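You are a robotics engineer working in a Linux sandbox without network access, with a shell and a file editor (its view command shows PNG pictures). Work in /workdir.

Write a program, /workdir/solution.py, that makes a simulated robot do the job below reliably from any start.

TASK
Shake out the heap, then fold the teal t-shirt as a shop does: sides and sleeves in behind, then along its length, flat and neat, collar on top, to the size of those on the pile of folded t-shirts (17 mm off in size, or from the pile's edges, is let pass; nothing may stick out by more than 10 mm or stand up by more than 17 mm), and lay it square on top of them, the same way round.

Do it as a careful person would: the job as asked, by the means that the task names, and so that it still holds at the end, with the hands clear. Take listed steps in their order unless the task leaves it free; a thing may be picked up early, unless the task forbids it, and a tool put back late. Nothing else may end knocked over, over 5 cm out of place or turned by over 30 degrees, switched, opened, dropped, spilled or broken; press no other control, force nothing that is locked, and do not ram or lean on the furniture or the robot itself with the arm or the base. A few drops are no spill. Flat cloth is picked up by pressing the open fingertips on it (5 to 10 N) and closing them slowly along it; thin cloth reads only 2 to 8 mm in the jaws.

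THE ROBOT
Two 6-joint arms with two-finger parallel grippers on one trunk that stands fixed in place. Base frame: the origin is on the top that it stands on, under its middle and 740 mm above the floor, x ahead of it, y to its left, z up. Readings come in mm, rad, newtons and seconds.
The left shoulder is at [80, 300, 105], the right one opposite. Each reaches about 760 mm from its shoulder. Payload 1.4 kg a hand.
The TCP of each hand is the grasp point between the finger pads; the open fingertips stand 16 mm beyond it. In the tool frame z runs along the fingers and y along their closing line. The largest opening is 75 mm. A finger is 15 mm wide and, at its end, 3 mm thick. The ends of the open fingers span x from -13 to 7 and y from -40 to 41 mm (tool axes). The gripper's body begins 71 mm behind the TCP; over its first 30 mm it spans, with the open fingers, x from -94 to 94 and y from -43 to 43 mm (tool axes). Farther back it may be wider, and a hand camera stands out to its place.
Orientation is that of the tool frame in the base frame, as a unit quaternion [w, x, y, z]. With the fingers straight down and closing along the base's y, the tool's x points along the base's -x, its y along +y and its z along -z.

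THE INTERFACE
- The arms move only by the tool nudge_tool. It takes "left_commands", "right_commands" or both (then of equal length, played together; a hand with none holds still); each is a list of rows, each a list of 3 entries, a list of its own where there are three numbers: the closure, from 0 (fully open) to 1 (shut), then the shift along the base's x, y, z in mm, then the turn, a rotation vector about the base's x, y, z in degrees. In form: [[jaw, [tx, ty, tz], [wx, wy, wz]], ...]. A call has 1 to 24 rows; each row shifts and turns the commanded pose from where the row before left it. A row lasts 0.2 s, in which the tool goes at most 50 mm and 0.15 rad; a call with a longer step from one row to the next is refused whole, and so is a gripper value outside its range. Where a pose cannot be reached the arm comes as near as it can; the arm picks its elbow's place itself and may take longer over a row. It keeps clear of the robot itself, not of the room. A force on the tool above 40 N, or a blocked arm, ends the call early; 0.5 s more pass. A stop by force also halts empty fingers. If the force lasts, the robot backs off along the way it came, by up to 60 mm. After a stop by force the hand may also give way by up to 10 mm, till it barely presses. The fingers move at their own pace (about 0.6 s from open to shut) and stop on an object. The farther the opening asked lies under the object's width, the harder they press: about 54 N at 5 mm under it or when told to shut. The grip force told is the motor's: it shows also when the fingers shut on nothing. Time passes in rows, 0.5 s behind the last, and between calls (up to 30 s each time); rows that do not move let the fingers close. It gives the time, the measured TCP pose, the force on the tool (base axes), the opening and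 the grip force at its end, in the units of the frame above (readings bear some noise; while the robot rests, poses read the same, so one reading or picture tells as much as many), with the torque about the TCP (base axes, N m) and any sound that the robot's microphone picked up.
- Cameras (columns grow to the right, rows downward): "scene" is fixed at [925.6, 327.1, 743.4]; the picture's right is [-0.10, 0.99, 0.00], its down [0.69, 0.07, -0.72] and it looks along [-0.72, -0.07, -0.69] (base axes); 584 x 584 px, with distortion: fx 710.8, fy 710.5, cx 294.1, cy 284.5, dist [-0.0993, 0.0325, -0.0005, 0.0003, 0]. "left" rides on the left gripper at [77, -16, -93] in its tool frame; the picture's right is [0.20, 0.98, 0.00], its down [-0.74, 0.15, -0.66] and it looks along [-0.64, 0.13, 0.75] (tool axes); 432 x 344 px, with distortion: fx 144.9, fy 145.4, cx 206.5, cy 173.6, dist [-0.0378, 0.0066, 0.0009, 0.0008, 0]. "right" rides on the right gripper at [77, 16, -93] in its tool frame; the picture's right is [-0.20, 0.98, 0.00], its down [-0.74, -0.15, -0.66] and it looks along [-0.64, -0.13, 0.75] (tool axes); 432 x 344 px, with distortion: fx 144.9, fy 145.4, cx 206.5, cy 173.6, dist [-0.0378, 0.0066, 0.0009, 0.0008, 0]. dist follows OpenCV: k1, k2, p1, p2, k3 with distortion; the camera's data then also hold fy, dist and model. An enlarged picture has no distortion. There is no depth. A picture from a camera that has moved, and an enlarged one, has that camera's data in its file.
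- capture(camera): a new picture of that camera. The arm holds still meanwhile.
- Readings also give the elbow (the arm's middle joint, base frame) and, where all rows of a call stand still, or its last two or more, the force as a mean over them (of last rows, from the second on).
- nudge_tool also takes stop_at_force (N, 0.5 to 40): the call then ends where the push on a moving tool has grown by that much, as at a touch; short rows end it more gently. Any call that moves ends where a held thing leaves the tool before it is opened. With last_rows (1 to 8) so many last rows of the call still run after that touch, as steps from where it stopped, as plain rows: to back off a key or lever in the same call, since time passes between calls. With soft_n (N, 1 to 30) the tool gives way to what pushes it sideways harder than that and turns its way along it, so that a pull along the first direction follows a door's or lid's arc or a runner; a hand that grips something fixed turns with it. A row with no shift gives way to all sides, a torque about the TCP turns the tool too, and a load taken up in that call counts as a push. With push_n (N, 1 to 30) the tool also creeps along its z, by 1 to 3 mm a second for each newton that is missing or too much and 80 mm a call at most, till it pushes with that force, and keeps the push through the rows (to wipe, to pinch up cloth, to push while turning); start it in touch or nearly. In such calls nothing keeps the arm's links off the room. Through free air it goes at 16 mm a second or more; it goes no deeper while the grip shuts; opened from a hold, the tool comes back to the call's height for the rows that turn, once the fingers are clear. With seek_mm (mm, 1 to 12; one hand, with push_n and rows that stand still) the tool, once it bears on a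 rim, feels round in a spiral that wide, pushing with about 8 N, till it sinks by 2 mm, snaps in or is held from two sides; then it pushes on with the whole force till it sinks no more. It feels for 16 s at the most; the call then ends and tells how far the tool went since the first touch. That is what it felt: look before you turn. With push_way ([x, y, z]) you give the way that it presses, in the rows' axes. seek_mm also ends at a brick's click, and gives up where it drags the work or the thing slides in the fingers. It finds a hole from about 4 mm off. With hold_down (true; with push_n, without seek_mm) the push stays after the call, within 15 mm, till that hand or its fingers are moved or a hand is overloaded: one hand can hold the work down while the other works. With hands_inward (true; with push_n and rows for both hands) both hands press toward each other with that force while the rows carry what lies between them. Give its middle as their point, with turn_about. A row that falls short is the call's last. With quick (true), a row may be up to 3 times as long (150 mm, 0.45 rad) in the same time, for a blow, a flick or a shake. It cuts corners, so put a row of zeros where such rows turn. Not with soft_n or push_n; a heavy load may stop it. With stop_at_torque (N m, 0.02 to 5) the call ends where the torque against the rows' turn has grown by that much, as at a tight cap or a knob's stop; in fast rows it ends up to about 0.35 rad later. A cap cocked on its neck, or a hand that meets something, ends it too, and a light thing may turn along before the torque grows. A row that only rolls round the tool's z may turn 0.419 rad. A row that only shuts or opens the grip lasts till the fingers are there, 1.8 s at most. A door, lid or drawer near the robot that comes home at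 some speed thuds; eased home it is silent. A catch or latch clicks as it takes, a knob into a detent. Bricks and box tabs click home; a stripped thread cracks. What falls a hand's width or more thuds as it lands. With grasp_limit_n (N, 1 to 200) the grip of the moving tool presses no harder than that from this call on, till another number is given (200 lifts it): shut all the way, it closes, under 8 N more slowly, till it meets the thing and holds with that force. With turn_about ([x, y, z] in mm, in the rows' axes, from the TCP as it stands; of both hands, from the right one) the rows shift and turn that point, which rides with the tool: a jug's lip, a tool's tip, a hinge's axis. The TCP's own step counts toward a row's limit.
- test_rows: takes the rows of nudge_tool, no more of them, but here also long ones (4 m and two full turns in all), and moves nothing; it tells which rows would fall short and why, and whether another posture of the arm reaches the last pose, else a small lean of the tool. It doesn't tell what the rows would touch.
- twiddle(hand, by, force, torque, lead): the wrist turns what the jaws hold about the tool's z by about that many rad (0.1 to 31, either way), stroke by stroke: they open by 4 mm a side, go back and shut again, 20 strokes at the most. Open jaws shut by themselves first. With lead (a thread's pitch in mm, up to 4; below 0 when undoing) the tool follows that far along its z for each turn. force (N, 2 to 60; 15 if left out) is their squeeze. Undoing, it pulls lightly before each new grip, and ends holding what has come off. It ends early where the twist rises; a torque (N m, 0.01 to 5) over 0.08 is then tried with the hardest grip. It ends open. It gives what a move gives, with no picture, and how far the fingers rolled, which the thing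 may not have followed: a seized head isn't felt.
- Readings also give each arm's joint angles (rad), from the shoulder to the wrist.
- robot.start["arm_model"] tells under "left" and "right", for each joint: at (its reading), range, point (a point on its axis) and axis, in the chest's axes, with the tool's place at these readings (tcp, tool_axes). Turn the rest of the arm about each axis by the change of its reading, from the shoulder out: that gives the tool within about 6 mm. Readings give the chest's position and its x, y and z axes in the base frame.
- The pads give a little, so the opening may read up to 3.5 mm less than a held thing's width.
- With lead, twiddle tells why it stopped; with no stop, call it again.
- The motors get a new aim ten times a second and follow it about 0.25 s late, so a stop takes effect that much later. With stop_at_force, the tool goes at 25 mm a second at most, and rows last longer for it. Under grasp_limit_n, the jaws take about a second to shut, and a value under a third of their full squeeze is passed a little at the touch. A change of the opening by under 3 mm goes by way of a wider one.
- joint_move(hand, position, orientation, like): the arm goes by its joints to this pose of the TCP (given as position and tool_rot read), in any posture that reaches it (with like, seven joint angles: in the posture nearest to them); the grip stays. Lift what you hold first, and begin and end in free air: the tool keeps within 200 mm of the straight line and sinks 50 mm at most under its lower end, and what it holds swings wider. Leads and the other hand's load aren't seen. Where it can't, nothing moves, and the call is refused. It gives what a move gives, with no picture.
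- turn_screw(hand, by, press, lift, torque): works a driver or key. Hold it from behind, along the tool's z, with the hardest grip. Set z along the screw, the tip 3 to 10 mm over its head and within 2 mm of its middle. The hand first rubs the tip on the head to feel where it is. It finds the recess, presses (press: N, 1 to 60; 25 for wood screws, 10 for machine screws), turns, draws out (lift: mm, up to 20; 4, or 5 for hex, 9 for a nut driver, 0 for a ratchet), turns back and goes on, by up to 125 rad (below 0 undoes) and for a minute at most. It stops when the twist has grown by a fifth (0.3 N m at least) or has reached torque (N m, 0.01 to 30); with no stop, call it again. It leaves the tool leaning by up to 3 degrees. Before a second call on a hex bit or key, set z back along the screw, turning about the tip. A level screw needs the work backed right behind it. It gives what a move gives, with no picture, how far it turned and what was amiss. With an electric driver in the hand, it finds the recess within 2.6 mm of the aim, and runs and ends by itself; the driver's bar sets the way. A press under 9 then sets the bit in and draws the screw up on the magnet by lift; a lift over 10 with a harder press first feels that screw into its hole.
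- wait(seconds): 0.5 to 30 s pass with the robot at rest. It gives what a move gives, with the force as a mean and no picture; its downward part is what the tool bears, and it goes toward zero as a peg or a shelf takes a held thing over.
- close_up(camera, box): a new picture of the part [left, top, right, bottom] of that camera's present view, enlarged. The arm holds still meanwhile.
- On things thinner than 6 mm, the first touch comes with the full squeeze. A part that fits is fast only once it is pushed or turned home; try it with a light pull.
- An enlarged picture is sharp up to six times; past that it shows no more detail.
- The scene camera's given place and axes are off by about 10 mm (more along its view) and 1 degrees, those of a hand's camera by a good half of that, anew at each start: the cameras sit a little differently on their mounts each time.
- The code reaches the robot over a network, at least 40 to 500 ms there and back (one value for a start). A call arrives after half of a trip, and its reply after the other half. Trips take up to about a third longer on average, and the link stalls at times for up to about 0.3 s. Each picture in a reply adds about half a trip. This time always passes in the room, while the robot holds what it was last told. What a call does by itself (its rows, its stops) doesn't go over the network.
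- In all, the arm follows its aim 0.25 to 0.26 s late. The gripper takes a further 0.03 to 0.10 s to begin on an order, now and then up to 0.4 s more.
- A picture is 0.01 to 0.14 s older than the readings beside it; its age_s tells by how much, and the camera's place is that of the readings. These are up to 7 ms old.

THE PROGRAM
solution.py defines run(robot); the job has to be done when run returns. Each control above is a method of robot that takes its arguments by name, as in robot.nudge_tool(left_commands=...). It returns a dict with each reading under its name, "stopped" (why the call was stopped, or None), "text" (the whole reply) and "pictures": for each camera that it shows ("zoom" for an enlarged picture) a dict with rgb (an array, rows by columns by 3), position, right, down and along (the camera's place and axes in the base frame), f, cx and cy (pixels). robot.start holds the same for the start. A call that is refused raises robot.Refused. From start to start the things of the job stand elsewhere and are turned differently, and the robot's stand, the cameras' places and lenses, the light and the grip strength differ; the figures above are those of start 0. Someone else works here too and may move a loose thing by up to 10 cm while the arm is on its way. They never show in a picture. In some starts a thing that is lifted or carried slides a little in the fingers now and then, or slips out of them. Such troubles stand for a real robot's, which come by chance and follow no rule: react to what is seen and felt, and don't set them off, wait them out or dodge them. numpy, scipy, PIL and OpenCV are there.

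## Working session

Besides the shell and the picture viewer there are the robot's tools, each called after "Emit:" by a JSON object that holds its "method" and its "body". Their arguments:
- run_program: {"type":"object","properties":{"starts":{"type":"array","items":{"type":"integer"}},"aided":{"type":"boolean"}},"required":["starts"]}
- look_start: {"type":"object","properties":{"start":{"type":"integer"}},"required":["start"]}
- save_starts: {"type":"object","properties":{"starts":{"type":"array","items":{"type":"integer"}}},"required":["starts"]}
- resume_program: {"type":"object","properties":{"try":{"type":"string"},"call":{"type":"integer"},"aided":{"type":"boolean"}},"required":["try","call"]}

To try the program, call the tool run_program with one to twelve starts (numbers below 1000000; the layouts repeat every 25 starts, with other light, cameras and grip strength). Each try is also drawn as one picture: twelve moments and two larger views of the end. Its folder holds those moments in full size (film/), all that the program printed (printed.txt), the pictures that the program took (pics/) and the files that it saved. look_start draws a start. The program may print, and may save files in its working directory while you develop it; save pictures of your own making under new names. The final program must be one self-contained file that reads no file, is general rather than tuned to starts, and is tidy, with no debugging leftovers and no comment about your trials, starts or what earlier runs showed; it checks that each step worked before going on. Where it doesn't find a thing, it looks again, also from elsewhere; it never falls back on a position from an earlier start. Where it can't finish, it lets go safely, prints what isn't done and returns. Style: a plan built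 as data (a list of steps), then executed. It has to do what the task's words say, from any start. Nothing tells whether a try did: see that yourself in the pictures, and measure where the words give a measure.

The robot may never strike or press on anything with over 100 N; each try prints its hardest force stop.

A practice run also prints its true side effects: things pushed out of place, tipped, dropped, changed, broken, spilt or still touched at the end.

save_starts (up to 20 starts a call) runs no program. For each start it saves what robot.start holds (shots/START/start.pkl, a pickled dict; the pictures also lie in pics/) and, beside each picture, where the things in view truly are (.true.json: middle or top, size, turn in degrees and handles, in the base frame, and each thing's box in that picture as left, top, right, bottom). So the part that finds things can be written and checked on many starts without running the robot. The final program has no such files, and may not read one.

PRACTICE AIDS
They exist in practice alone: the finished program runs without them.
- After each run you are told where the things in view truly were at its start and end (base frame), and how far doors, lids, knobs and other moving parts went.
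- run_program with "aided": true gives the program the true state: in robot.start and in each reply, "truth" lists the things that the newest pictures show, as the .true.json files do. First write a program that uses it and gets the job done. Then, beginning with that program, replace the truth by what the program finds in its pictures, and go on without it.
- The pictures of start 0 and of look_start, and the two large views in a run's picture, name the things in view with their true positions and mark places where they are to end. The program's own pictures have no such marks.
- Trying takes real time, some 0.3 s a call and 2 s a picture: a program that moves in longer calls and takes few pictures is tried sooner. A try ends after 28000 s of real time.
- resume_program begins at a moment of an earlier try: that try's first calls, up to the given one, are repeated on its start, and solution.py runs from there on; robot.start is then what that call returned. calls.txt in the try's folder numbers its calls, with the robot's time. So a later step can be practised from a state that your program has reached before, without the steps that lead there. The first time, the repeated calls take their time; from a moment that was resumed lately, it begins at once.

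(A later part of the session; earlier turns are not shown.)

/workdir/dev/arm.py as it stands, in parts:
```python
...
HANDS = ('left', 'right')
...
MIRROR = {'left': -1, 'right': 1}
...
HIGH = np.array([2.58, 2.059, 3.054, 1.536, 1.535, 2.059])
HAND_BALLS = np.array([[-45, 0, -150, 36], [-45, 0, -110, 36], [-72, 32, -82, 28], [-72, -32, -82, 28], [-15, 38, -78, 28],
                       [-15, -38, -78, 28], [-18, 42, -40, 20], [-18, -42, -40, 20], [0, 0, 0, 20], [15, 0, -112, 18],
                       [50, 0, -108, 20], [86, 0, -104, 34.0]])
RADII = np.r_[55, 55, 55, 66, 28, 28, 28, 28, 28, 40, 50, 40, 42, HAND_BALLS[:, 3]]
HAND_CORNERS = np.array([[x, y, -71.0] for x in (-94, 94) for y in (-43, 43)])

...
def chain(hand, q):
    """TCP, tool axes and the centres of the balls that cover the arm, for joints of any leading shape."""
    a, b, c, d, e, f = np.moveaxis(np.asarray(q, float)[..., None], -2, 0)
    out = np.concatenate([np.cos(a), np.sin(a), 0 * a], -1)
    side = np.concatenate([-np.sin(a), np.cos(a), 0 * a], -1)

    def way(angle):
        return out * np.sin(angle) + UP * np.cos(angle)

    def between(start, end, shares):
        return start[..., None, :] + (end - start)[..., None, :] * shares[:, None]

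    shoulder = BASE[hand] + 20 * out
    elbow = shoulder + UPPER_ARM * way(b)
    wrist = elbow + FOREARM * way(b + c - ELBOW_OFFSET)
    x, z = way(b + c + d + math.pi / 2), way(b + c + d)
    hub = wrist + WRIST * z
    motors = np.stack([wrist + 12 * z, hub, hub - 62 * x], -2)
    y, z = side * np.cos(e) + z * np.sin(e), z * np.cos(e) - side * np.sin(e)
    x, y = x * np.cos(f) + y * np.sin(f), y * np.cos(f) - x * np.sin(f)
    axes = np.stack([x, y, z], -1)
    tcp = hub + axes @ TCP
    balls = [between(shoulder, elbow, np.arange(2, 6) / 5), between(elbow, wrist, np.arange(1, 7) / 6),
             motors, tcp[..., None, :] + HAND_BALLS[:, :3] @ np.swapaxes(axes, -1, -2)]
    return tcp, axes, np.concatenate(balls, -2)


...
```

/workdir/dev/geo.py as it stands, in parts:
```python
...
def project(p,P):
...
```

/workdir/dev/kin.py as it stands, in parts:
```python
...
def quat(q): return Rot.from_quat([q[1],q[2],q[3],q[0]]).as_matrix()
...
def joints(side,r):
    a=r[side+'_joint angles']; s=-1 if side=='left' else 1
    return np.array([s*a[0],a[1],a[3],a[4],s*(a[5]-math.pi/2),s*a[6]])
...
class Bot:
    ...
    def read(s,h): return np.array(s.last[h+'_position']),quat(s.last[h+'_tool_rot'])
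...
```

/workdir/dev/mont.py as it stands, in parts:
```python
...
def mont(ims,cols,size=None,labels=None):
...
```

View /workdir/dev/m1.png

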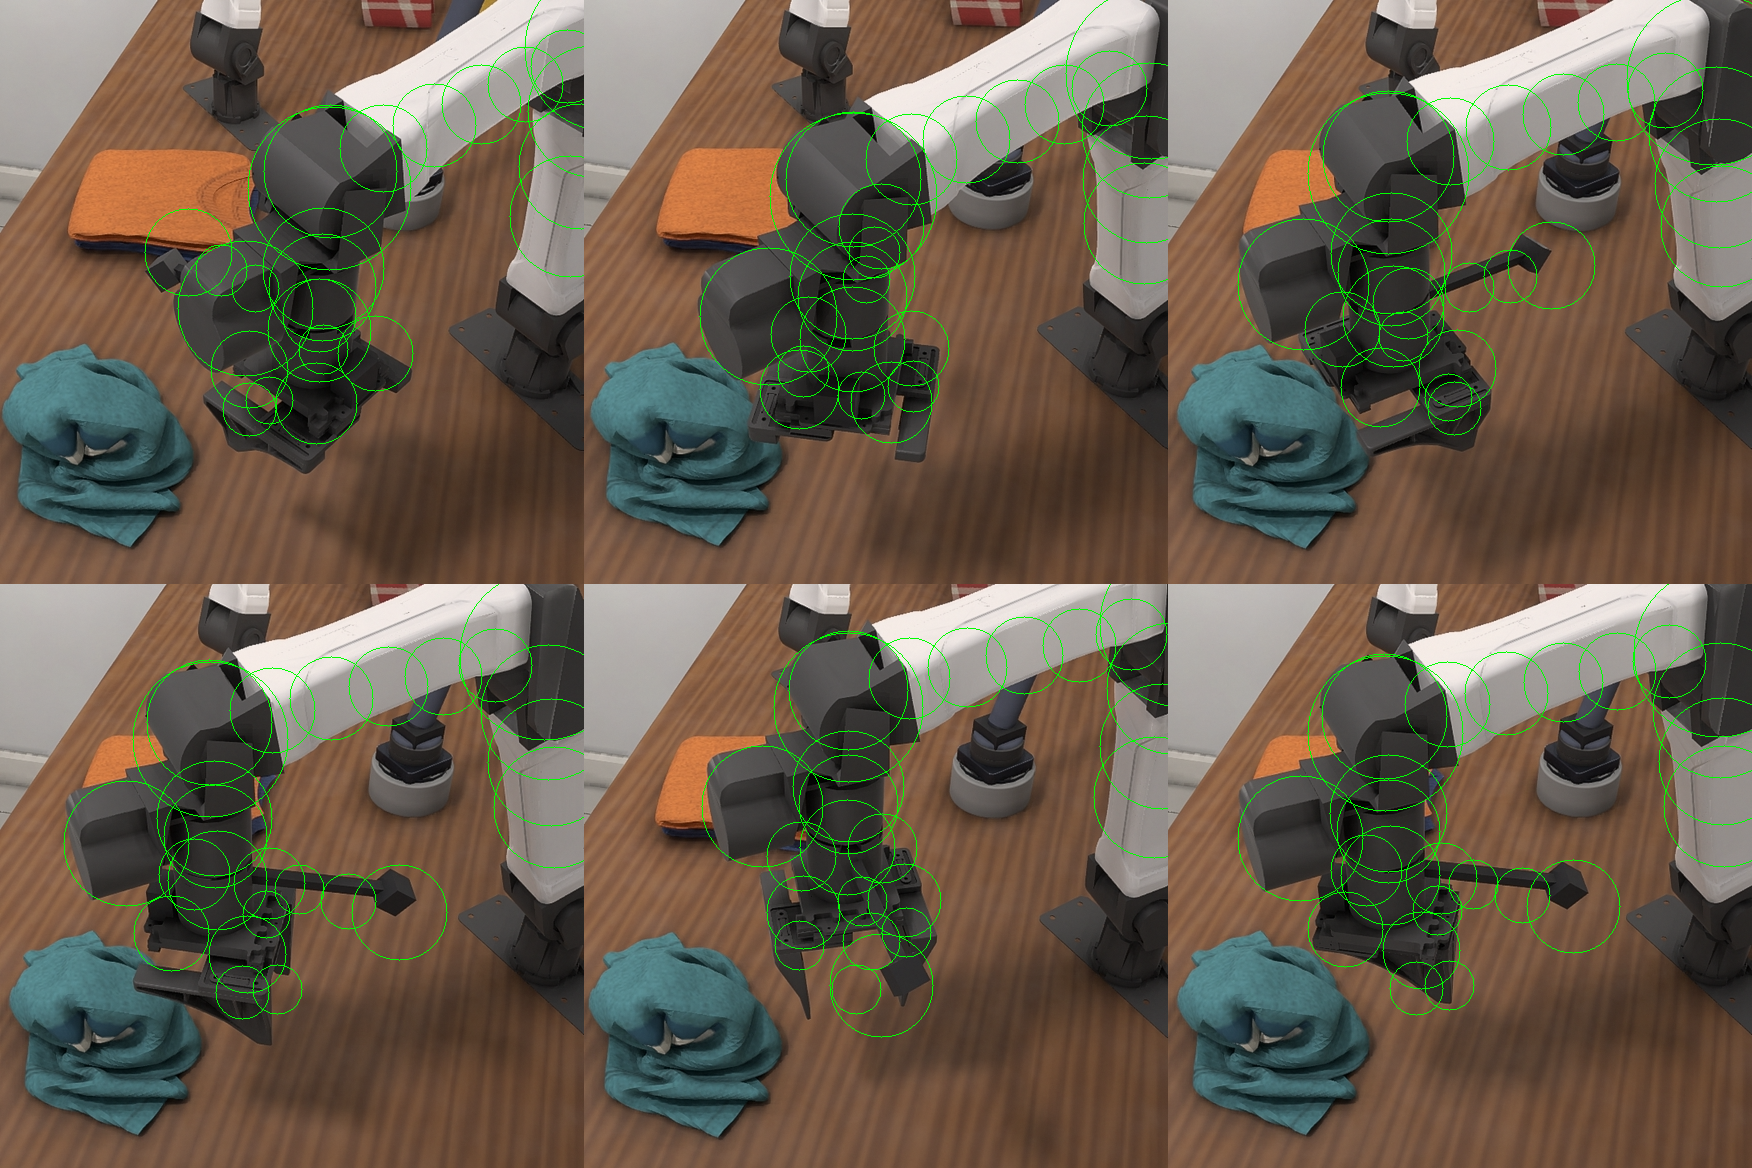

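```bash
cd /workdir; python - <<'E'
s=open('dev/arm.py').read()
a=s.index('HAND_BALLS ='); b=s.index('HAND_CORNERS')
s=s[:a]+'''HAND_BALLS = np.array([[-45, 0, -150, 36], [-45, 0, -110, 36], [-72, 0, -84, 30], [-15, 0, -80, 28], [-25, 0, -42, 22],
                       [0, 0, -5, 20], [15, 6, -112, 14], [48, 11, -108, 14], [80, 16, -103, 22]]
                      + [[x, side * y, z, r] for side in (-1, 1) for x, y, z, r in
                         ([-68, 52, -76, 28], [-15, 54, -76, 28], [-25, 48, -42, 22], [-6, 40, -8, 15])], float)
RADII = np.r_[55, 55, 55, 66, 30, 30, 30, 30, 30, 40, 50, 42, 44, HAND_BALLS[:, 3]]
'''+s[b:]
s=s.replace("HAND_BALLS[:, :3] @ np","(HAND_BALLS[:, :3] * [1, MIRROR[hand], 1]) @ np")
open('dev/arm.py','w').write(s)
E
python /tmp/a.py | head -28;  python - <<'E'
import sys; sys.path.insert(0,'/workdir/dev')
from bot3 import *; import arm as A
for l in pickle.load(open('/workdir/runs/042_start8/log.pkl','rb'))['log'][2:12]:
  for Q in ({h:joints(h,l) for h in HANDS},l['q']):
    a,b=[A.chain(h,Q[h])[2] for h in HANDS]; G=np.linalg.norm(a[:,None]-b,axis=-1)-A.RADII[:,None]-A.RADII; i,j=np.unravel_index(G.argmin(),G.shape); print(l['tag'],round(G.min()),i-13,j-13,(a[i]-b[j]).round(),end='   ')
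  print()
E
```

```text
229 [-48.68311603 -40.93777138 -29.4539751  -21.5166223  -13.10523193  -6.70930577  -4.66933112  -3.58712203   8.0288767 ]
[-7.  5.] (10, 12)
[-7.  5.] (22, 12)
[-6.  4.] (21, 12)
[-6.  6.] (26, 12)
[-6.  6.] (10, 12)
[-6.  7.] (11, 22)
[-6.  7.] (10, 12)
[-6.  1.] (21, 22)
[-5.  7.] (12, 12)
[-5.  7.] (12, 22)
[-5.  1.] (26, 12)
[-5.  2.] (11, 26)
[-5.  2.] (21, 12)
[-5.  1.] (15, 12)
[-4.  5.] (12, 26)
[-4.  4.] (12, 21)
[-4.  9.] (11, 26)
[-4.  6.] (10, 12)
[-4.  4.] (10, 12)
[-4.  7.] (21, 12)
[-4.  6.] (10, 12)
[-4.  8.] (21, 12)
[-4.  7.] (12, 26)
[ 5. 17.] (10, 12)
[8. 9.] (0, 22)
ok with neg
668 635 993
over -2 8 15 [41. -0.  6.]   over 11 8 4 [52. 14. 13.]   
hover 1 -7 -1 [15. 24. 69.]   hover 8 8 4 [47. 15. 15.]   
down 4 8 15 [46. 16. -1.]   down -1 8 4 [40. 13.  9.]   
close 2 8 4 [38. 24. -6.]   close -1 8 4 [40. 13.  9.]   
lift 6 8 15 [50. -2. -3.]   lift 8 8 15 [51.  2. -6.]   
lift 10 8 16 [41. 12. 19.]   lift 14 8 15 [ 53.  19. -16.]   
move 16 8 15 [ 35.  47. -14.]   move 16 8 15 [39. 45. -6.]   
lay 17 8 15 [20. 58. -1.]   lay 16 8 15 [ 23.  54. -10.]   
lay 13 8 15 [22. 52. -2.]   lay 16 8 15 [ 23.  54. -10.]   
open 13 8 15 [25. 51. -0.]   open 16 8 15 [ 23.  54. -10.]   
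```

```bash
cd /workdir; cat > /tmp/b.py <<'E'
import sys,glob,math; sys.path.insert(0,'dev')
from geo import *; from mont import mont
ims=[]
for s in (0,1,3,4,6,7,10,12,17,20,21):
    D=pickle.load(open(f'data/043/{s}.pkl','rb'))
    t=next(t for d in D for t in d['truth'] if 'orange' in t['name']); a=math.radians(t['yaw']); w=np.array([math.cos(a),math.sin(a),0]); u=np.array([-w[1],w[0],0])
    for d in (D[4],D[8]):
        p=d['zoom']; S,T=np.meshgrid(np.arange(190,-190,-1.3),np.arange(-170,170,1.3),indexing='ij'); uv=project(p,np.r_[t['centre'][:2],42]+S[...,None]*u+T[...,None]*w).astype(np.float32)
        im=cv2.remap(np.ascontiguousarray(p['rgb'][...,::-1]),uv[...,0],uv[...,1],cv2.INTER_LINEAR)
        cv2.rectangle(im,(int((170-94.5)/1.3),int((190-114.5)/1.3)),(int((170+94.5)/1.3),int((190+114.5)/1.3)),(0,255,0),1); cv2.putText(im,f"{s} {d['hand']}",(3,15),0,.5,(0,255,255)); ims.append(im)
cv2.imwrite('dev/m1.png',mont(ims,6))
E
python /tmp/b.py
```

```text
(no output)
```

View /workdir/dev/m1.png

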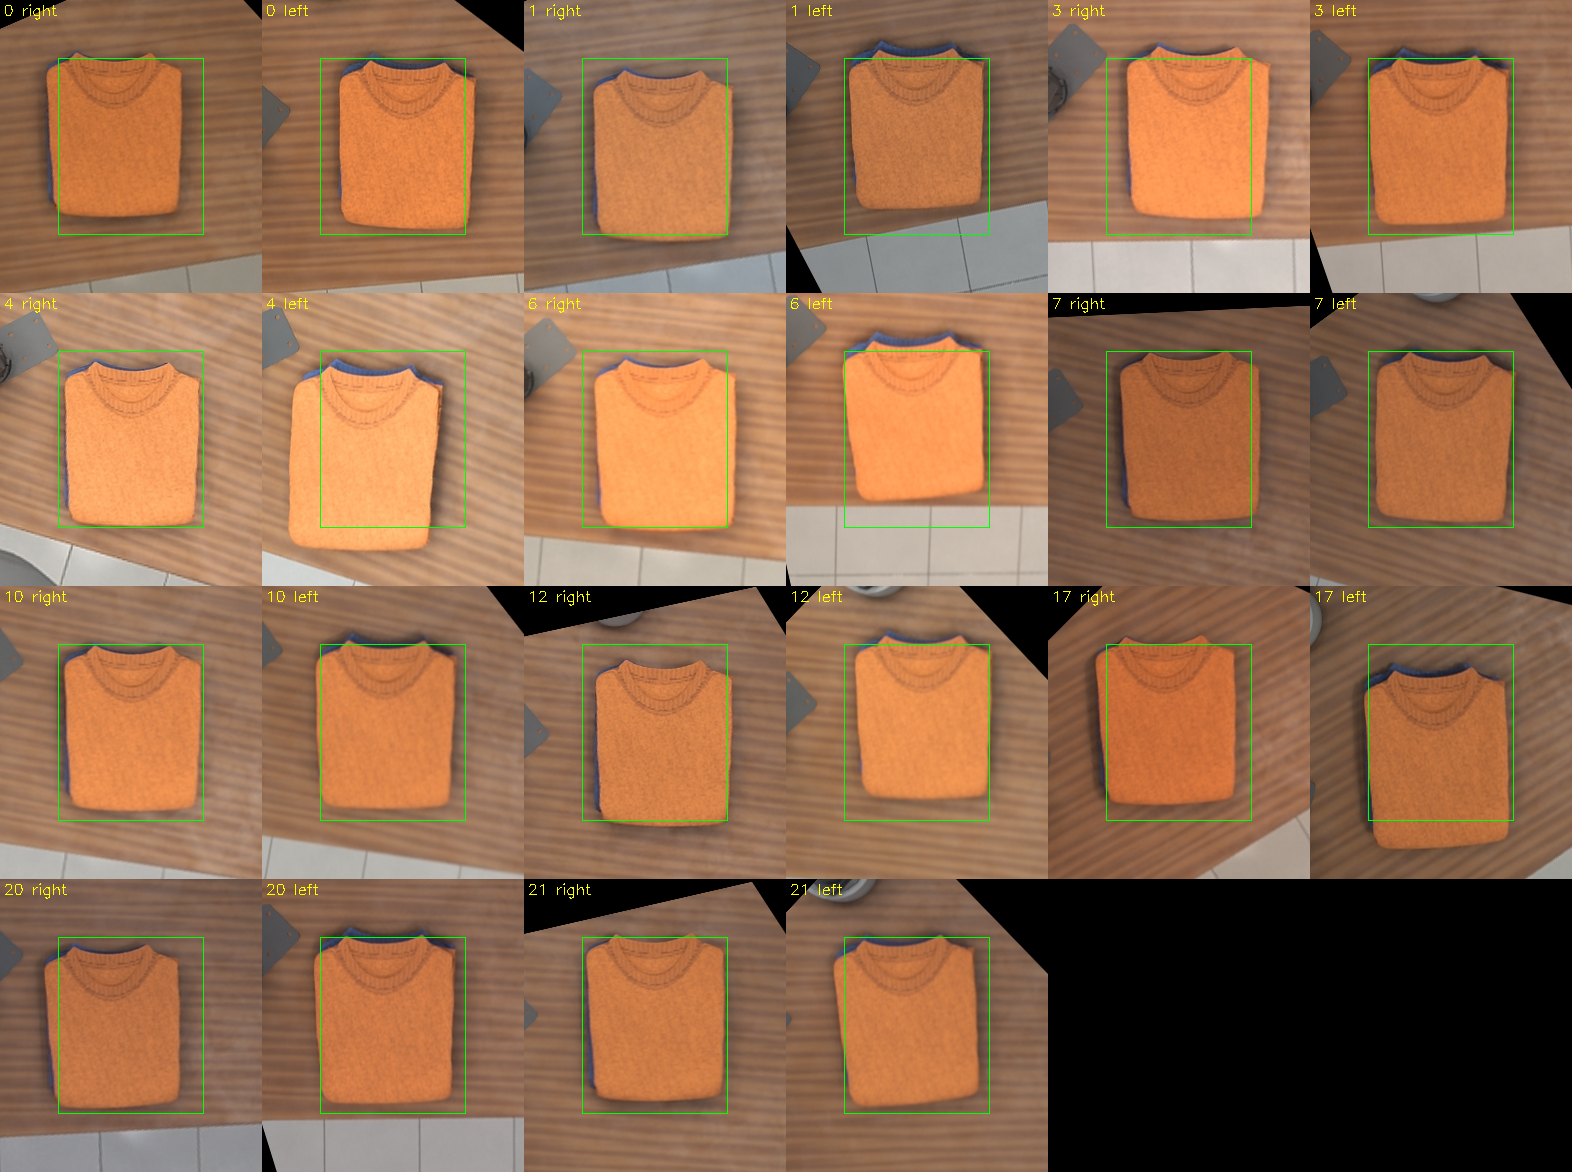

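```bash
cd /workdir; cat > /tmp/c.py <<'E'
import sys,glob,math,itertools; sys.path.insert(0,'/workdir/dev')
from geo import *; from mont import mont
from scipy.optimize import least_squares
from scipy.spatial.transform import Rotation as Rot
np.set_printoptions(suppress=True,linewidth=200,precision=1)
sift=cv2.SIFT_create(contrastThreshold=.012)
def rays(p,uv):
    K=np.array([[p['f'],0,p['cx']],[0,p.get('fy',p['f']),p['cy']],[0,0,1]]); d=np.array(p.get('dist',[0]*5),float)
    x=cv2.undistortPointsIter(np.array(uv,float).reshape(-1,1,2),K,d,None,None,(3,30,1e-6)).reshape(-1,2); v=np.c_[x,np.ones(len(x))]; return v/np.linalg.norm(v,axis=1)[:,None]
def axes(p): return np.array([p['right'],p['down'],p['along']]).T
def feats(p):
    g=cv2.cvtColor(p['rgb'],cv2.COLOR_RGB2GRAY); H,W=g.shape; v,u=np.mgrid[:H,:W]
    m=~((v>145)&(np.abs(u-p['cx'])<np.minimum(110,25+(v-145)*.9)))
    k,d=sift.detectAndCompute(g,m.astype(np.uint8)); uv=np.array([x.pt for x in k]); return uv,rays(p,uv),d
def epi(a,b,t):
    n=np.cross(t,a); m=np.cross(t,b); return (n*b).sum(1)/np.sqrt((n*n).sum(1)+(m*m).sum(1)+1e-3)
def calibrate(V,pairs=None,verbose=False):
    F=[feats(d['pic']) for d in V]; M=[]
    for i,j in pairs or itertools.combinations(range(len(V)),2):
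        t=V[j]['pic']['position']-V[i]['pic']['position']
        if np.linalg.norm(t)<40: continue
        t=t/np.linalg.norm(t); m=[(a.queryIdx,a.trainIdx) for a,b in cv2.BFMatcher().knnMatch(F[i][2],F[j][2],k=2) if a.distance<.8*b.distance]
        if not m: continue
        m=np.array(m); m=m[np.linalg.norm(F[i][0][m[:,0]]-F[j][0][m[:,1]],axis=1)>6]
        a,b=F[i][1][m[:,0]],F[j][1][m[:,1]]; ok=np.abs(epi(a@axes(V[i]['pic']).T,b@axes(V[j]['pic']).T,t))<.08
        M.append((i,j,a[ok],b[ok],t))
    H=[int(d['hand']=='right') for d in V]
    def poses(x): return [axes(d['pic'])@Rot.from_rotvec(x[3*h:3*h+3]+x[6+3*i:9+3*i]).as_matrix() for i,(d,h) in enumerate(zip(V,H))]
    def data(x): R=poses(x); return [epi(a@R[i].T,b@R[j].T,t) for i,j,a,b,t in M]
    x=np.zeros(6+3*len(V))
    for s in(.03,.01,.004,.002):
        def res(x):
            e=np.concatenate(data(x))/s; return np.r_[np.sign(e)*np.sqrt(np.log1p(e*e))*1.0,x[:6]/.05,x[6:]/.004]
        x=least_squares(res,x,max_nfev=15).x
    if verbose: print([(i,j,len(e),int((np.abs(e)<.004).sum())) for (i,j,*_),e in zip(M,data(x)) if (np.abs(e)<.004).sum()>5])
    return x,poses(x)
def fixed(p,base,R):
    C=R@axes(base).T@axes(p); return dict(p,right=C[:,0],down=C[:,1],along=C[:,2])
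def pileview(p,t,k=1.3):
    a=math.radians(t['yaw']); w=np.array([math.cos(a),math.sin(a),0]); u=np.array([-w[1],w[0],0])
    S,T=np.meshgrid(np.arange(190,-190,-k),np.arange(-170,170,k),indexing='ij'); uv=project(p,np.r_[t['centre'][:2],42]+S[...,None]*u+T[...,None]*w).astype(np.float32)
    return cv2.remap(np.ascontiguousarray(p['rgb'][...,::-1]),uv[...,0],uv[...,1],cv2.INTER_LINEAR)
def measure(im,k=1.3):
    lab=cv2.cvtColor(cv2.GaussianBlur(im,(0,0),1),cv2.COLOR_BGR2LAB).astype(float); c=np.hypot(lab[...,1]-128,lab[...,2]-128); ref=np.median(c[120:180,100:160]); bg=np.median(np.r_[c[40:250,:15].ravel(),c[40:250,-15:].ravel()])
    n,L=cv2.connectedComponents(cv2.morphologyEx((c>(ref+bg)/2).astype(np.uint8),cv2.MORPH_OPEN,np.ones((3,3)))); v,u=np.nonzero(L==L[150,130]); s=190-v*k; w=u*k-170
    mid=np.abs(s-s.mean())<50
    return np.array([w.mean(),s.mean(),np.ptp(w[mid]),np.ptp(s)])
if __name__=='__main__':
  ims=[]; E=[]
  for s in (0,1,3,4,6,7,10,12,17,20,21):
    D=pickle.load(open(f'/workdir/data/043/{s}.pkl','rb')); t=next(t for d in D for t in d['truth'] if 'orange' in t['name'])
    V=[d for d in D[:10] if d['hand']!='scene']; x,R=calibrate(V,verbose=s in(0,1)); out=[]
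    for i in(3,7):
        im=pileview(fixed(V[i]['zoom'],V[i]['pic'],R[i]),t); out.append(measure(im)); cv2.rectangle(im,(int((170-94.5)/1.3),int((190-114.5)/1.3)),(int((170+94.5)/1.3),int((190+114.5)/1.3)),(0,255,0),1); ims.append(im)
    print(s,np.degrees(x[:6]),np.degrees(np.abs(x[6:]).max()).round(2),*out); E.append(np.r_[out[0],out[1]])
  print(np.mean(E,0),np.std(E,0)); cv2.imwrite('/workdir/dev/m1.png',mont(ims,6))
E
time python /tmp/c.py
```

```text
[(0, 1, 16, 9), (0, 2, 148, 125), (0, 3, 28, 13), (0, 4, 44, 27), (0, 5, 17, 10), (0, 6, 142, 121), (0, 7, 47, 36), (1, 3, 180, 153), (1, 4, 50, 37), (1, 6, 20, 7), (1, 8, 19, 9), (2, 4, 31, 9), (2, 6, 27, 16), (2, 7, 19, 6), (2, 8, 172, 137), (3, 4, 178, 137), (3, 5, 39, 21), (3, 6, 42, 30), (3, 7, 42, 18), (3, 8, 34, 19), (4, 5, 123, 93), (4, 6, 58, 41), (4, 7, 100, 73), (4, 8, 24, 17), (5, 6, 44, 36), (5, 7, 87, 72), (5, 8, 21, 10), (6, 7, 186, 148), (6, 8, 123, 103), (7, 8, 50, 40)]
0 [-0.2  3.  -2.8  2.5  2.6  0.3] 0.52 [  6.1  -0.9 171.6 210.6] [  4.4  -2.  174.2 213.2]
[(0, 1, 16, 7), (0, 2, 115, 97), (0, 3, 33, 14), (0, 4, 24, 10), (0, 5, 30, 8), (0, 6, 106, 80), (0, 7, 33, 19), (1, 3, 227, 191), (1, 4, 51, 34), (1, 6, 30, 11), (1, 7, 35, 7), (2, 6, 17, 8), (2, 8, 111, 86), (3, 4, 210, 171), (3, 5, 52, 28), (3, 6, 52, 19), (3, 7, 69, 20), (3, 8, 29, 15), (4, 5, 177, 148), (4, 6, 57, 35), (4, 7, 140, 76), (4, 8, 25, 13), (5, 6, 45, 23), (5, 7, 111, 64), (5, 8, 24, 9), (6, 7, 157, 118), (6, 8, 109, 84), (7, 8, 48, 31)]
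1 [ 1.6 -1.7  0.6 -2.1 -1.9 -1. ] 1.07 [-15.   -9.4 178.1 217.1] [ -8.5   3.3 172.9 209.3]
3 [ 0.5 -0.5  0.7 -3.8  0.5 -3.6] 0.81 [-18.6  -6.  182.  221. ] [ -5.7  -1.1 179.4 217.1]
4 [-4.3  3.3 -0.6  1.4 -1.5 -0.6] 0.79 [  9.    7.3 171.6 209.3] [ -6.9   3.7 182.  219.7]
6 [ 3.7 -4.3  3.2 -5.1 -0.9  0.8] 0.42 [-23.6  -5.5 182.  222.3] [-12.6  -2.7 182.  215.8]
7 [-1.3  2.6 -2.7 -2.2 -0.1 -1.7] 0.81 [ -9.7   0.5 175.5 215.8] [ -9.5   3.2 178.1 215.8]
10 [-1.4 -0.3 -1.4  1.   0.7 -1.1] 0.54 [  5.9  -2.1 172.9 213.2] [  3.8  -1.4 178.1 215.8]
12 [ 1.1 -0.  -0.9 -0.4 -2.  -2. ] 0.49 [ -5.7  -0.1 174.2 214.5] [ -5.6   4.3 175.5 211.9]
17 [-2.2 -0.2  2.8 -0.8  2.3  1.1] 0.82 [  0.1   0.4 175.5 214.5] [  1.7  -2.5 178.1 217.1]
20 [-0.3 -0.6  0.3  2.9  0.4  2.9] 0.97 [ 14.    5.8 170.3 205.4] [  1.8  -0.4 178.1 215.8]
21 [ 1.8 -4.1  4.5 -1.8  1.9  1.8] 0.61 [  4.7 -11.4 172.9 213.2] [  9.3  -4.8 175.5 213.2]
[ -3.   -2.  175.1 214.3  -2.5  -0.  177.6 215. ] [11.8  5.5  3.8  4.7  6.7  3.   2.8  2.7]
real	0m34.085s
user	1m5.273s
sys	0m0.460s
```

```bash
cd /workdir; cat > /tmp/d.py <<'E'
import sys; sys.path.insert(0,'/tmp'); from c import *
from arm import chain,HANDS,MIRROR
from kin import joints
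def matches(V,gate=.09):
    F=[feats(d['pic']) for d in V]; M=[]
    for i,j in itertools.combinations(range(len(V)),2):
        t=V[j]['pic']['position']-V[i]['pic']['position']
        if np.linalg.norm(t)<40: continue
        t=t/np.linalg.norm(t); m=[(a.queryIdx,a.trainIdx) for a,b in cv2.BFMatcher().knnMatch(F[i][2],F[j][2],k=2) if a.distance<.8*b.distance]
        if not m: continue
        m=np.array(m); m=m[np.linalg.norm(F[i][0][m[:,0]]-F[j][0][m[:,1]],axis=1)>6]
        a,b=F[i][1][m[:,0]],F[j][1][m[:,1]]; ok=np.abs(epi(a@axes(V[i]['pic']).T,b@axes(V[j]['pic']).T,t))<gate
        if ok.sum()>8: M.append((i,j,a[ok],b[ok]))
    return M
def solve(V,M,sq,sm=(5,.01),se=.004,extra=None):
    n=len(V); H=np.array([int(d['hand']=='right') for d in V]); q=np.array([joints(d['hand'],d['read']) for d in V]); P0=np.array([d['pic']['position'] for d in V]); C0=np.array([axes(d['pic']) for d in V])
    def fk(q):
        a,b=chain('left',q),chain('right',q); return np.where(H[:,None],b[0],a[0]),np.where(H[:,None,None],b[1],a[1])
    p0,R0=fk(q); mp=np.einsum('nji,nj->ni',R0,P0-p0); mR=R0.transpose(0,2,1)@C0
    I=np.concatenate([[m[0]]*len(m[2]) for m in M]); J=np.concatenate([[m[1]]*len(m[2]) for m in M]); A=np.concatenate([m[2] for m in M]); B=np.concatenate([m[3] for m in M])
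    S=np.r_[np.tile(np.r_[np.radians(sq),[sm[0]]*3,[sm[1]]*3],2),[se]*(3*n)]
    def poses(x):
        x=x*S; g=x[:24].reshape(2,12)[H]; p,R=fk(q+g[:,:6]); return p+np.einsum('nij,nj->ni',R,mp+g[:,6:9]),R@mR@Rot.from_rotvec(g[:,9:]+x[24:].reshape(-1,3)).as_matrix()
    def data(x):
        P,C=poses(x); t=P[J]-P[I]; return epi(np.einsum('nij,nj->ni',C[I],A),np.einsum('nij,nj->ni',C[J],B),t/np.linalg.norm(t,axis=1)[:,None])
    x=np.zeros(len(S))
    for s in(.03,.01,.004,.002):
        for it in range(4):
            e=data(x); Jm=np.stack([(data(x+1e-3*v)-e)/1e-3 for v in np.eye(len(x))],1); w=1/(s*s+e*e)*s*s/(s*s+e*e)
            Hs=Jm.T@(Jm*w[:,None])+np.eye(len(x)); g=Jm.T@(w*e)+x
            if extra:
                f=extra(*poses(x)); Jf=np.stack([(extra(*poses(x+1e-3*v))-f)/1e-3 for v in np.eye(len(x))],1); Hs+=Jf.T@Jf; g+=Jf.T@f
            x=x-np.linalg.solve(Hs,g)
    e=data(x); return x*S,poses(x),(np.abs(e)<.003).mean(),x
def moved(p,base,P,R): return dict(fixed(p,base,R),position=P)
def load(s):
    D=pickle.load(open(f'/workdir/data/043/{s}.pkl','rb')); t=next(t for d in D for t in d['truth'] if 'orange' in t['name']); return [d for d in D if d['hand']!='scene'],t
SS=(0,1,3,4,6,7,10,12,17,20,21)
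if __name__=='__main__':
  data={s:load(s) for s in SS}; MM={s:matches(data[s][0]) for s in SS}; pickle.dump(MM,open('/tmp/mm.pkl','wb'))
  for name,N,sq in(('survey',9,(.7,.7,.7,2,2,2)),('all',18,(.7,.7,.7,2,2,2))):
    E=[]
    for s in SS:
        V,t=data[s]; V=V[:N]; M=[m for m in MM[s] if m[1]<N]; x,(P,C),inl,_=solve(V,M,sq)
        out=[measure(pileview(moved(V[i]['zoom'],V[i]['pic'],P[i],C[i]),t)) for i in(3,7)]; E.append(np.r_[out[0],out[1]])
        print(s,round(inl,2),np.degrees(x[:6]),x[6:9],np.degrees(x[12:18]),x[18:21],np.degrees(np.abs(x[24:]).max()).round(2),*out)
    print(name,np.mean(E,0),np.std(E,0))
E
time python /tmp/d.py
```

```text
0 0.71 [ 0.6  0.5  0.3  0.2  0.6 -3.4] [-0.7 -0.6  2. ] [ 0.2  0.2 -0.1 -2.8  0.  -1. ] [0.9 3.4 3.6] 0.24 [  7.2  -8.4 172.9 211.9] [  7.5  -3.6 174.2 211.9]
1 0.71 [-0.4 -0.1 -0.3 -1.3  0.3  1.7] [ 7.9 -1.7 -1.7] [-0.3  0.3  0.4  1.9  0.   1.1] [-6.5 -1.   2.7] 0.16 [ -6.3  -2.8 174.2 210.6] [ -6.5   2.  174.2 213.2]
3 0.73 [ 0.1  0.5  0.1 -0.1  0.3  1.4] [ 2.7 -1.2 -1.4] [ 0.1  0.5  0.4  2.2  1.8 -2.8] [-1.2 -2.1  2.2] 0.66 [ -8.7   1.7 175.5 211.9] [ -0.8   6.7 176.8 211.9]
4 0.77 [ 0.7  0.3  0.5  3.8 -2.2 -2.2] [-5.9  2.4  0.6] [ 0.2  0.  -0.1  0.7 -2.5 -0.8] [ 1.4  2.5 -2.9] 0.19 [  2.6   6.9 174.2 213.2] [  4.9  10.8 178.1 211.9]
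6 0.68 [-0.8  0.5 -0.1 -2.9  0.7  4.6] [ 6.5 -3.9  4.3] [-0.2  0.3  0.4  2.5  2.8  0.5] [ 0.7 -0.9  1.8] 0.21 [-14.   -4.7 176.8 215.8] [-12.7   0.6 179.4 214.5]
7 0.7 [ 0.4  0.3  0.2  0.3 -0.1 -2.5] [ 1.  -0.4  0.6] [-0.2 -0.2  0.   1.4  1.6 -0.5] [-1.8 -0.3 -1.9] 0.34 [ -4.4  -2.7 174.2 213.2] [ -3.2   0.4 176.8 211.9]
10 0.71 [ 0.2  0.5  0.2 -0.3 -1.3 -0.7] [ 0.6 -1.6  2.4] [ 0.2 -0.3 -0.2 -0.3 -0.  -1.8] [ 3.6 -1.7 -1.3] 0.25 [  0.7  -5.1 172.9 211.9] [  2.3  -1.5 175.5 211.9]
12 0.64 [-0.1  0.3  0.2 -1.4  1.  -0.3] [-1.2 -0.4  4.6] [-0.1  0.1  0.1  1.8 -0.5  0. ] [-0.6  1.2 -2.4] 0.23 [ -5.1  -1.8 171.6 211.9] [ -4.2   2.6 175.5 210.6]
17 0.68 [-0.   0.1  0.2  2.4 -1.8  2. ] [-0.5  0.8 -1.2] [ 0.2  0.8  0.3 -1.2  1.3 -1.2] [3.1 3.7 5.4] 0.24 [  1.8  -1.4 174.2 214.5] [  1.    5.4 175.5 213.2]
20 0.7 [ 0.9  0.6  0.3 -0.8  0.1  0. ] [-9.5 -4.2  2.9] [ 0.   0.  -0.3 -2.5 -0.3  1.6] [6.1 2.9 0.4] 0.28 [  9.1  -6.8 175.5 213.2] [  6.9  -4.  176.8 213.2]
21 0.67 [-0.4  0.2  0.  -1.4  0.4  4.8] [-1.  -2.1  1.5] [-0.3 -0.2 -0.1 -0.4  1.3 -0.2] [-3.3  0.9 -1.6] 0.17 [  1.5 -10.2 174.2 211.9] [  3.1  -4.1 174.2 211.9]
survey [ -1.4  -3.2 174.2 212.7  -0.2   1.4 176.1 212.4] [6.6 4.6 1.4 1.4 5.9 4.6 1.6 1. ]
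0 0.63 [ 1.5  0.5  0.3  0.3  1.2 -2.7] [ 4.8 -2.1 -2.9] [ 1.6  0.6 -0.2 -2.6  2.2 -0.2] [ 3.2  6.  -5.2] 0.34 [  6.6  -5.8 174.2 214.5] [  5.4  -3.8 176.8 214.5]
1 0.6 [-1.5  0.3 -0.5 -1.7 -0.6  0.7] [  7.   -4.  -11.9] [-2.   0.6  0.3  1.9 -1.7 -0.3] [ 0.3  1.3 -1.9] 0.39 [ -5.2  -2.5 176.8 214.5] [ -6.6  -1.8 178.1 215.8]
3 0.62 [0.3 0.  0.8 0.4 0.1 1.8] [ 6.  -4.8 -2.9] [ 0.8  0.5  1.2  1.1  2.2 -2.7] [-3.2 -2.5  0. ] 0.91 [ -6.4   2.8 175.5 211.9] [ -0.    6.4 176.8 211.9]
4 0.67 [ 1.2 -0.   0.1  4.3 -1.5 -2. ] [-3.7 -0.4 -0.7] [ 0.7  0.4 -0.4  0.9 -2.  -0.8] [ 4.1  5.6 -8.6] 0.22 [  4.2   6.8 175.5 215.8] [  3.8   8.2 179.4 215.8]
6 0.57 [-3.   1.9 -1.4 -2.5 -1.2  2.8] [-3.9 -0.2 -4.4] [-1.8  1.2  0.1  2.4  1.4 -1. ] [ 3.7 -5.2 -2. ] 0.52 [-11.4  -5.  175.5 214.5] [-10.5  -0.6 178.1 214.5]
7 0.6 [ 0.2  0.2  0.5  0.4  0.1 -2.7] [ 2.9 -4.2 -5.8] [ 0.6  0.4 -0.1  1.3  2.5 -0. ] [ -1.    1.  -10.1] 0.45 [ -3.    0.2 175.5 214.5] [ -5.1   0.6 179.4 215.8]
10 0.61 [ 0.   0.3 -0.2  0.6 -1.8 -1. ] [ 1.  -5.5 -1.9] [ 0.6  0.6 -0.7 -0.5  0.2 -1.6] [ 5.9 -1.3 -8.2] 0.28 [  3.   -2.3 175.5 215.8] [  2.7  -0.6 178.1 214.5]
12 0.58 [-0.2 -0.3  0.3 -1.3  0.  -0.5] [-0.1 -3.   1.8] [-1.   0.7  0.1  1.3 -1.4 -0.8] [ 4.3 -0.9 -7.8] 0.28 [ -3.8  -1.  174.2 211.9] [ -4.2   2.  176.8 211.9]
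17 0.59 [ 0.7  1.  -0.3  2.6 -1.1  2.7] [ 1.   4.8 -4.1] [ 2.3  0.5  0.6 -1.7  2.9  0.1] [-3.8  3.6  6.4] 0.39 [  1.4  -0.4 174.2 213.2] [  0.9   5.2 174.2 213.2]
20 0.6 [ 1.   0.9  0.4 -0.9  0.2  0. ] [-10.   -3.8  -0.5] [ 1.1  0.1 -0.2 -2.3  1.4  1.9] [ 6.9  4.6 -3.2] 0.59 [  8.6  -6.5 175.5 213.2] [  6.7  -3.5 176.8 213.2]
21 0.57 [-0.1  0.2 -0.4 -1.1  0.   4.8] [-1.2  0.1  0.5] [ 0.3  0.2  0.3 -0.7  1.  -0.1] [-4.7 -0.8 -4.6] 0.29 [  2.6  -7.7 172.9 211.9] [  3.6  -2.4 175.5 211.9]
all [ -0.3  -2.  175.  213.8  -0.3   0.9 177.3 213.9] [5.8 4.1 1.  1.4 5.3 3.9 1.5 1.5]
real	0m27.699s
user	0m51.551s
sys	0m0.891s
```

```bash
cd /workdir; cat > /tmp/e.py <<'E'
import sys; sys.path.insert(0,'/tmp'); from d import *
from kin import quat
ims=[];out={'left':[],'right':[]}
for s in SS:
    V,t=load(s)
    for h in HANDS:
        W=[d for d in V[:9] if d['hand']==h]; g=np.max([d['pic']['rgb'].astype(float).mean(2) for d in W],0); d=W[0]; p=d['pic']
        R=quat(d['read'][h+'_tool_rot']); T=np.array(d['read'][h+'_position']); uv=project(p,T+np.array([[7,0,16],[-13,0,16],[0,0,0]])@R.T); u,v=uv[0].astype(int)
        c=cv2.resize(g[v-25:v+35,u-30:u+30],None,fx=4,fy=4,interpolation=cv2.INTER_CUBIC).clip(0,255).astype(np.uint8); c=cv2.cvtColor(c,cv2.COLOR_GRAY2BGR)
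        for a in uv: cv2.circle(c,tuple(((a-[u-30,v-25]+.5)*4).astype(int)),3,(0,0,255),-1)
        ims.append(c)
    print(s,p['f'],p['rgb'].shape,(R.T@(p['position']-T)))
cv2.imwrite('/workdir/dev/m1.png',mont(ims,6))
E
python /tmp/e.py
```

```text
0 144.9 (344, 432, 3) [ 77.2  18.7 -94. ]
1 144.9 (344, 432, 3) [ 76.7  20.3 -93.4]
3 144.9 (344, 432, 3) [ 76.7  17.  -94.1]
4 144.9 (344, 432, 3) [ 77.7  16.5 -94.3]
6 144.9 (344, 432, 3) [ 76.6  17.6 -95. ]
7 144.9 (344, 432, 3) [ 78.4  18.9 -94.2]
10 144.9 (344, 432, 3) [ 78.1  17.7 -95. ]
12 144.9 (344, 432, 3) [ 76.   19.7 -94.6]
17 144.9 (344, 432, 3) [ 76.3  18.5 -95. ]
20 144.9 (344, 432, 3) [ 76.8  19.2 -93. ]
21 144.9 (344, 432, 3) [ 76.1  18.1 -93.8]
```

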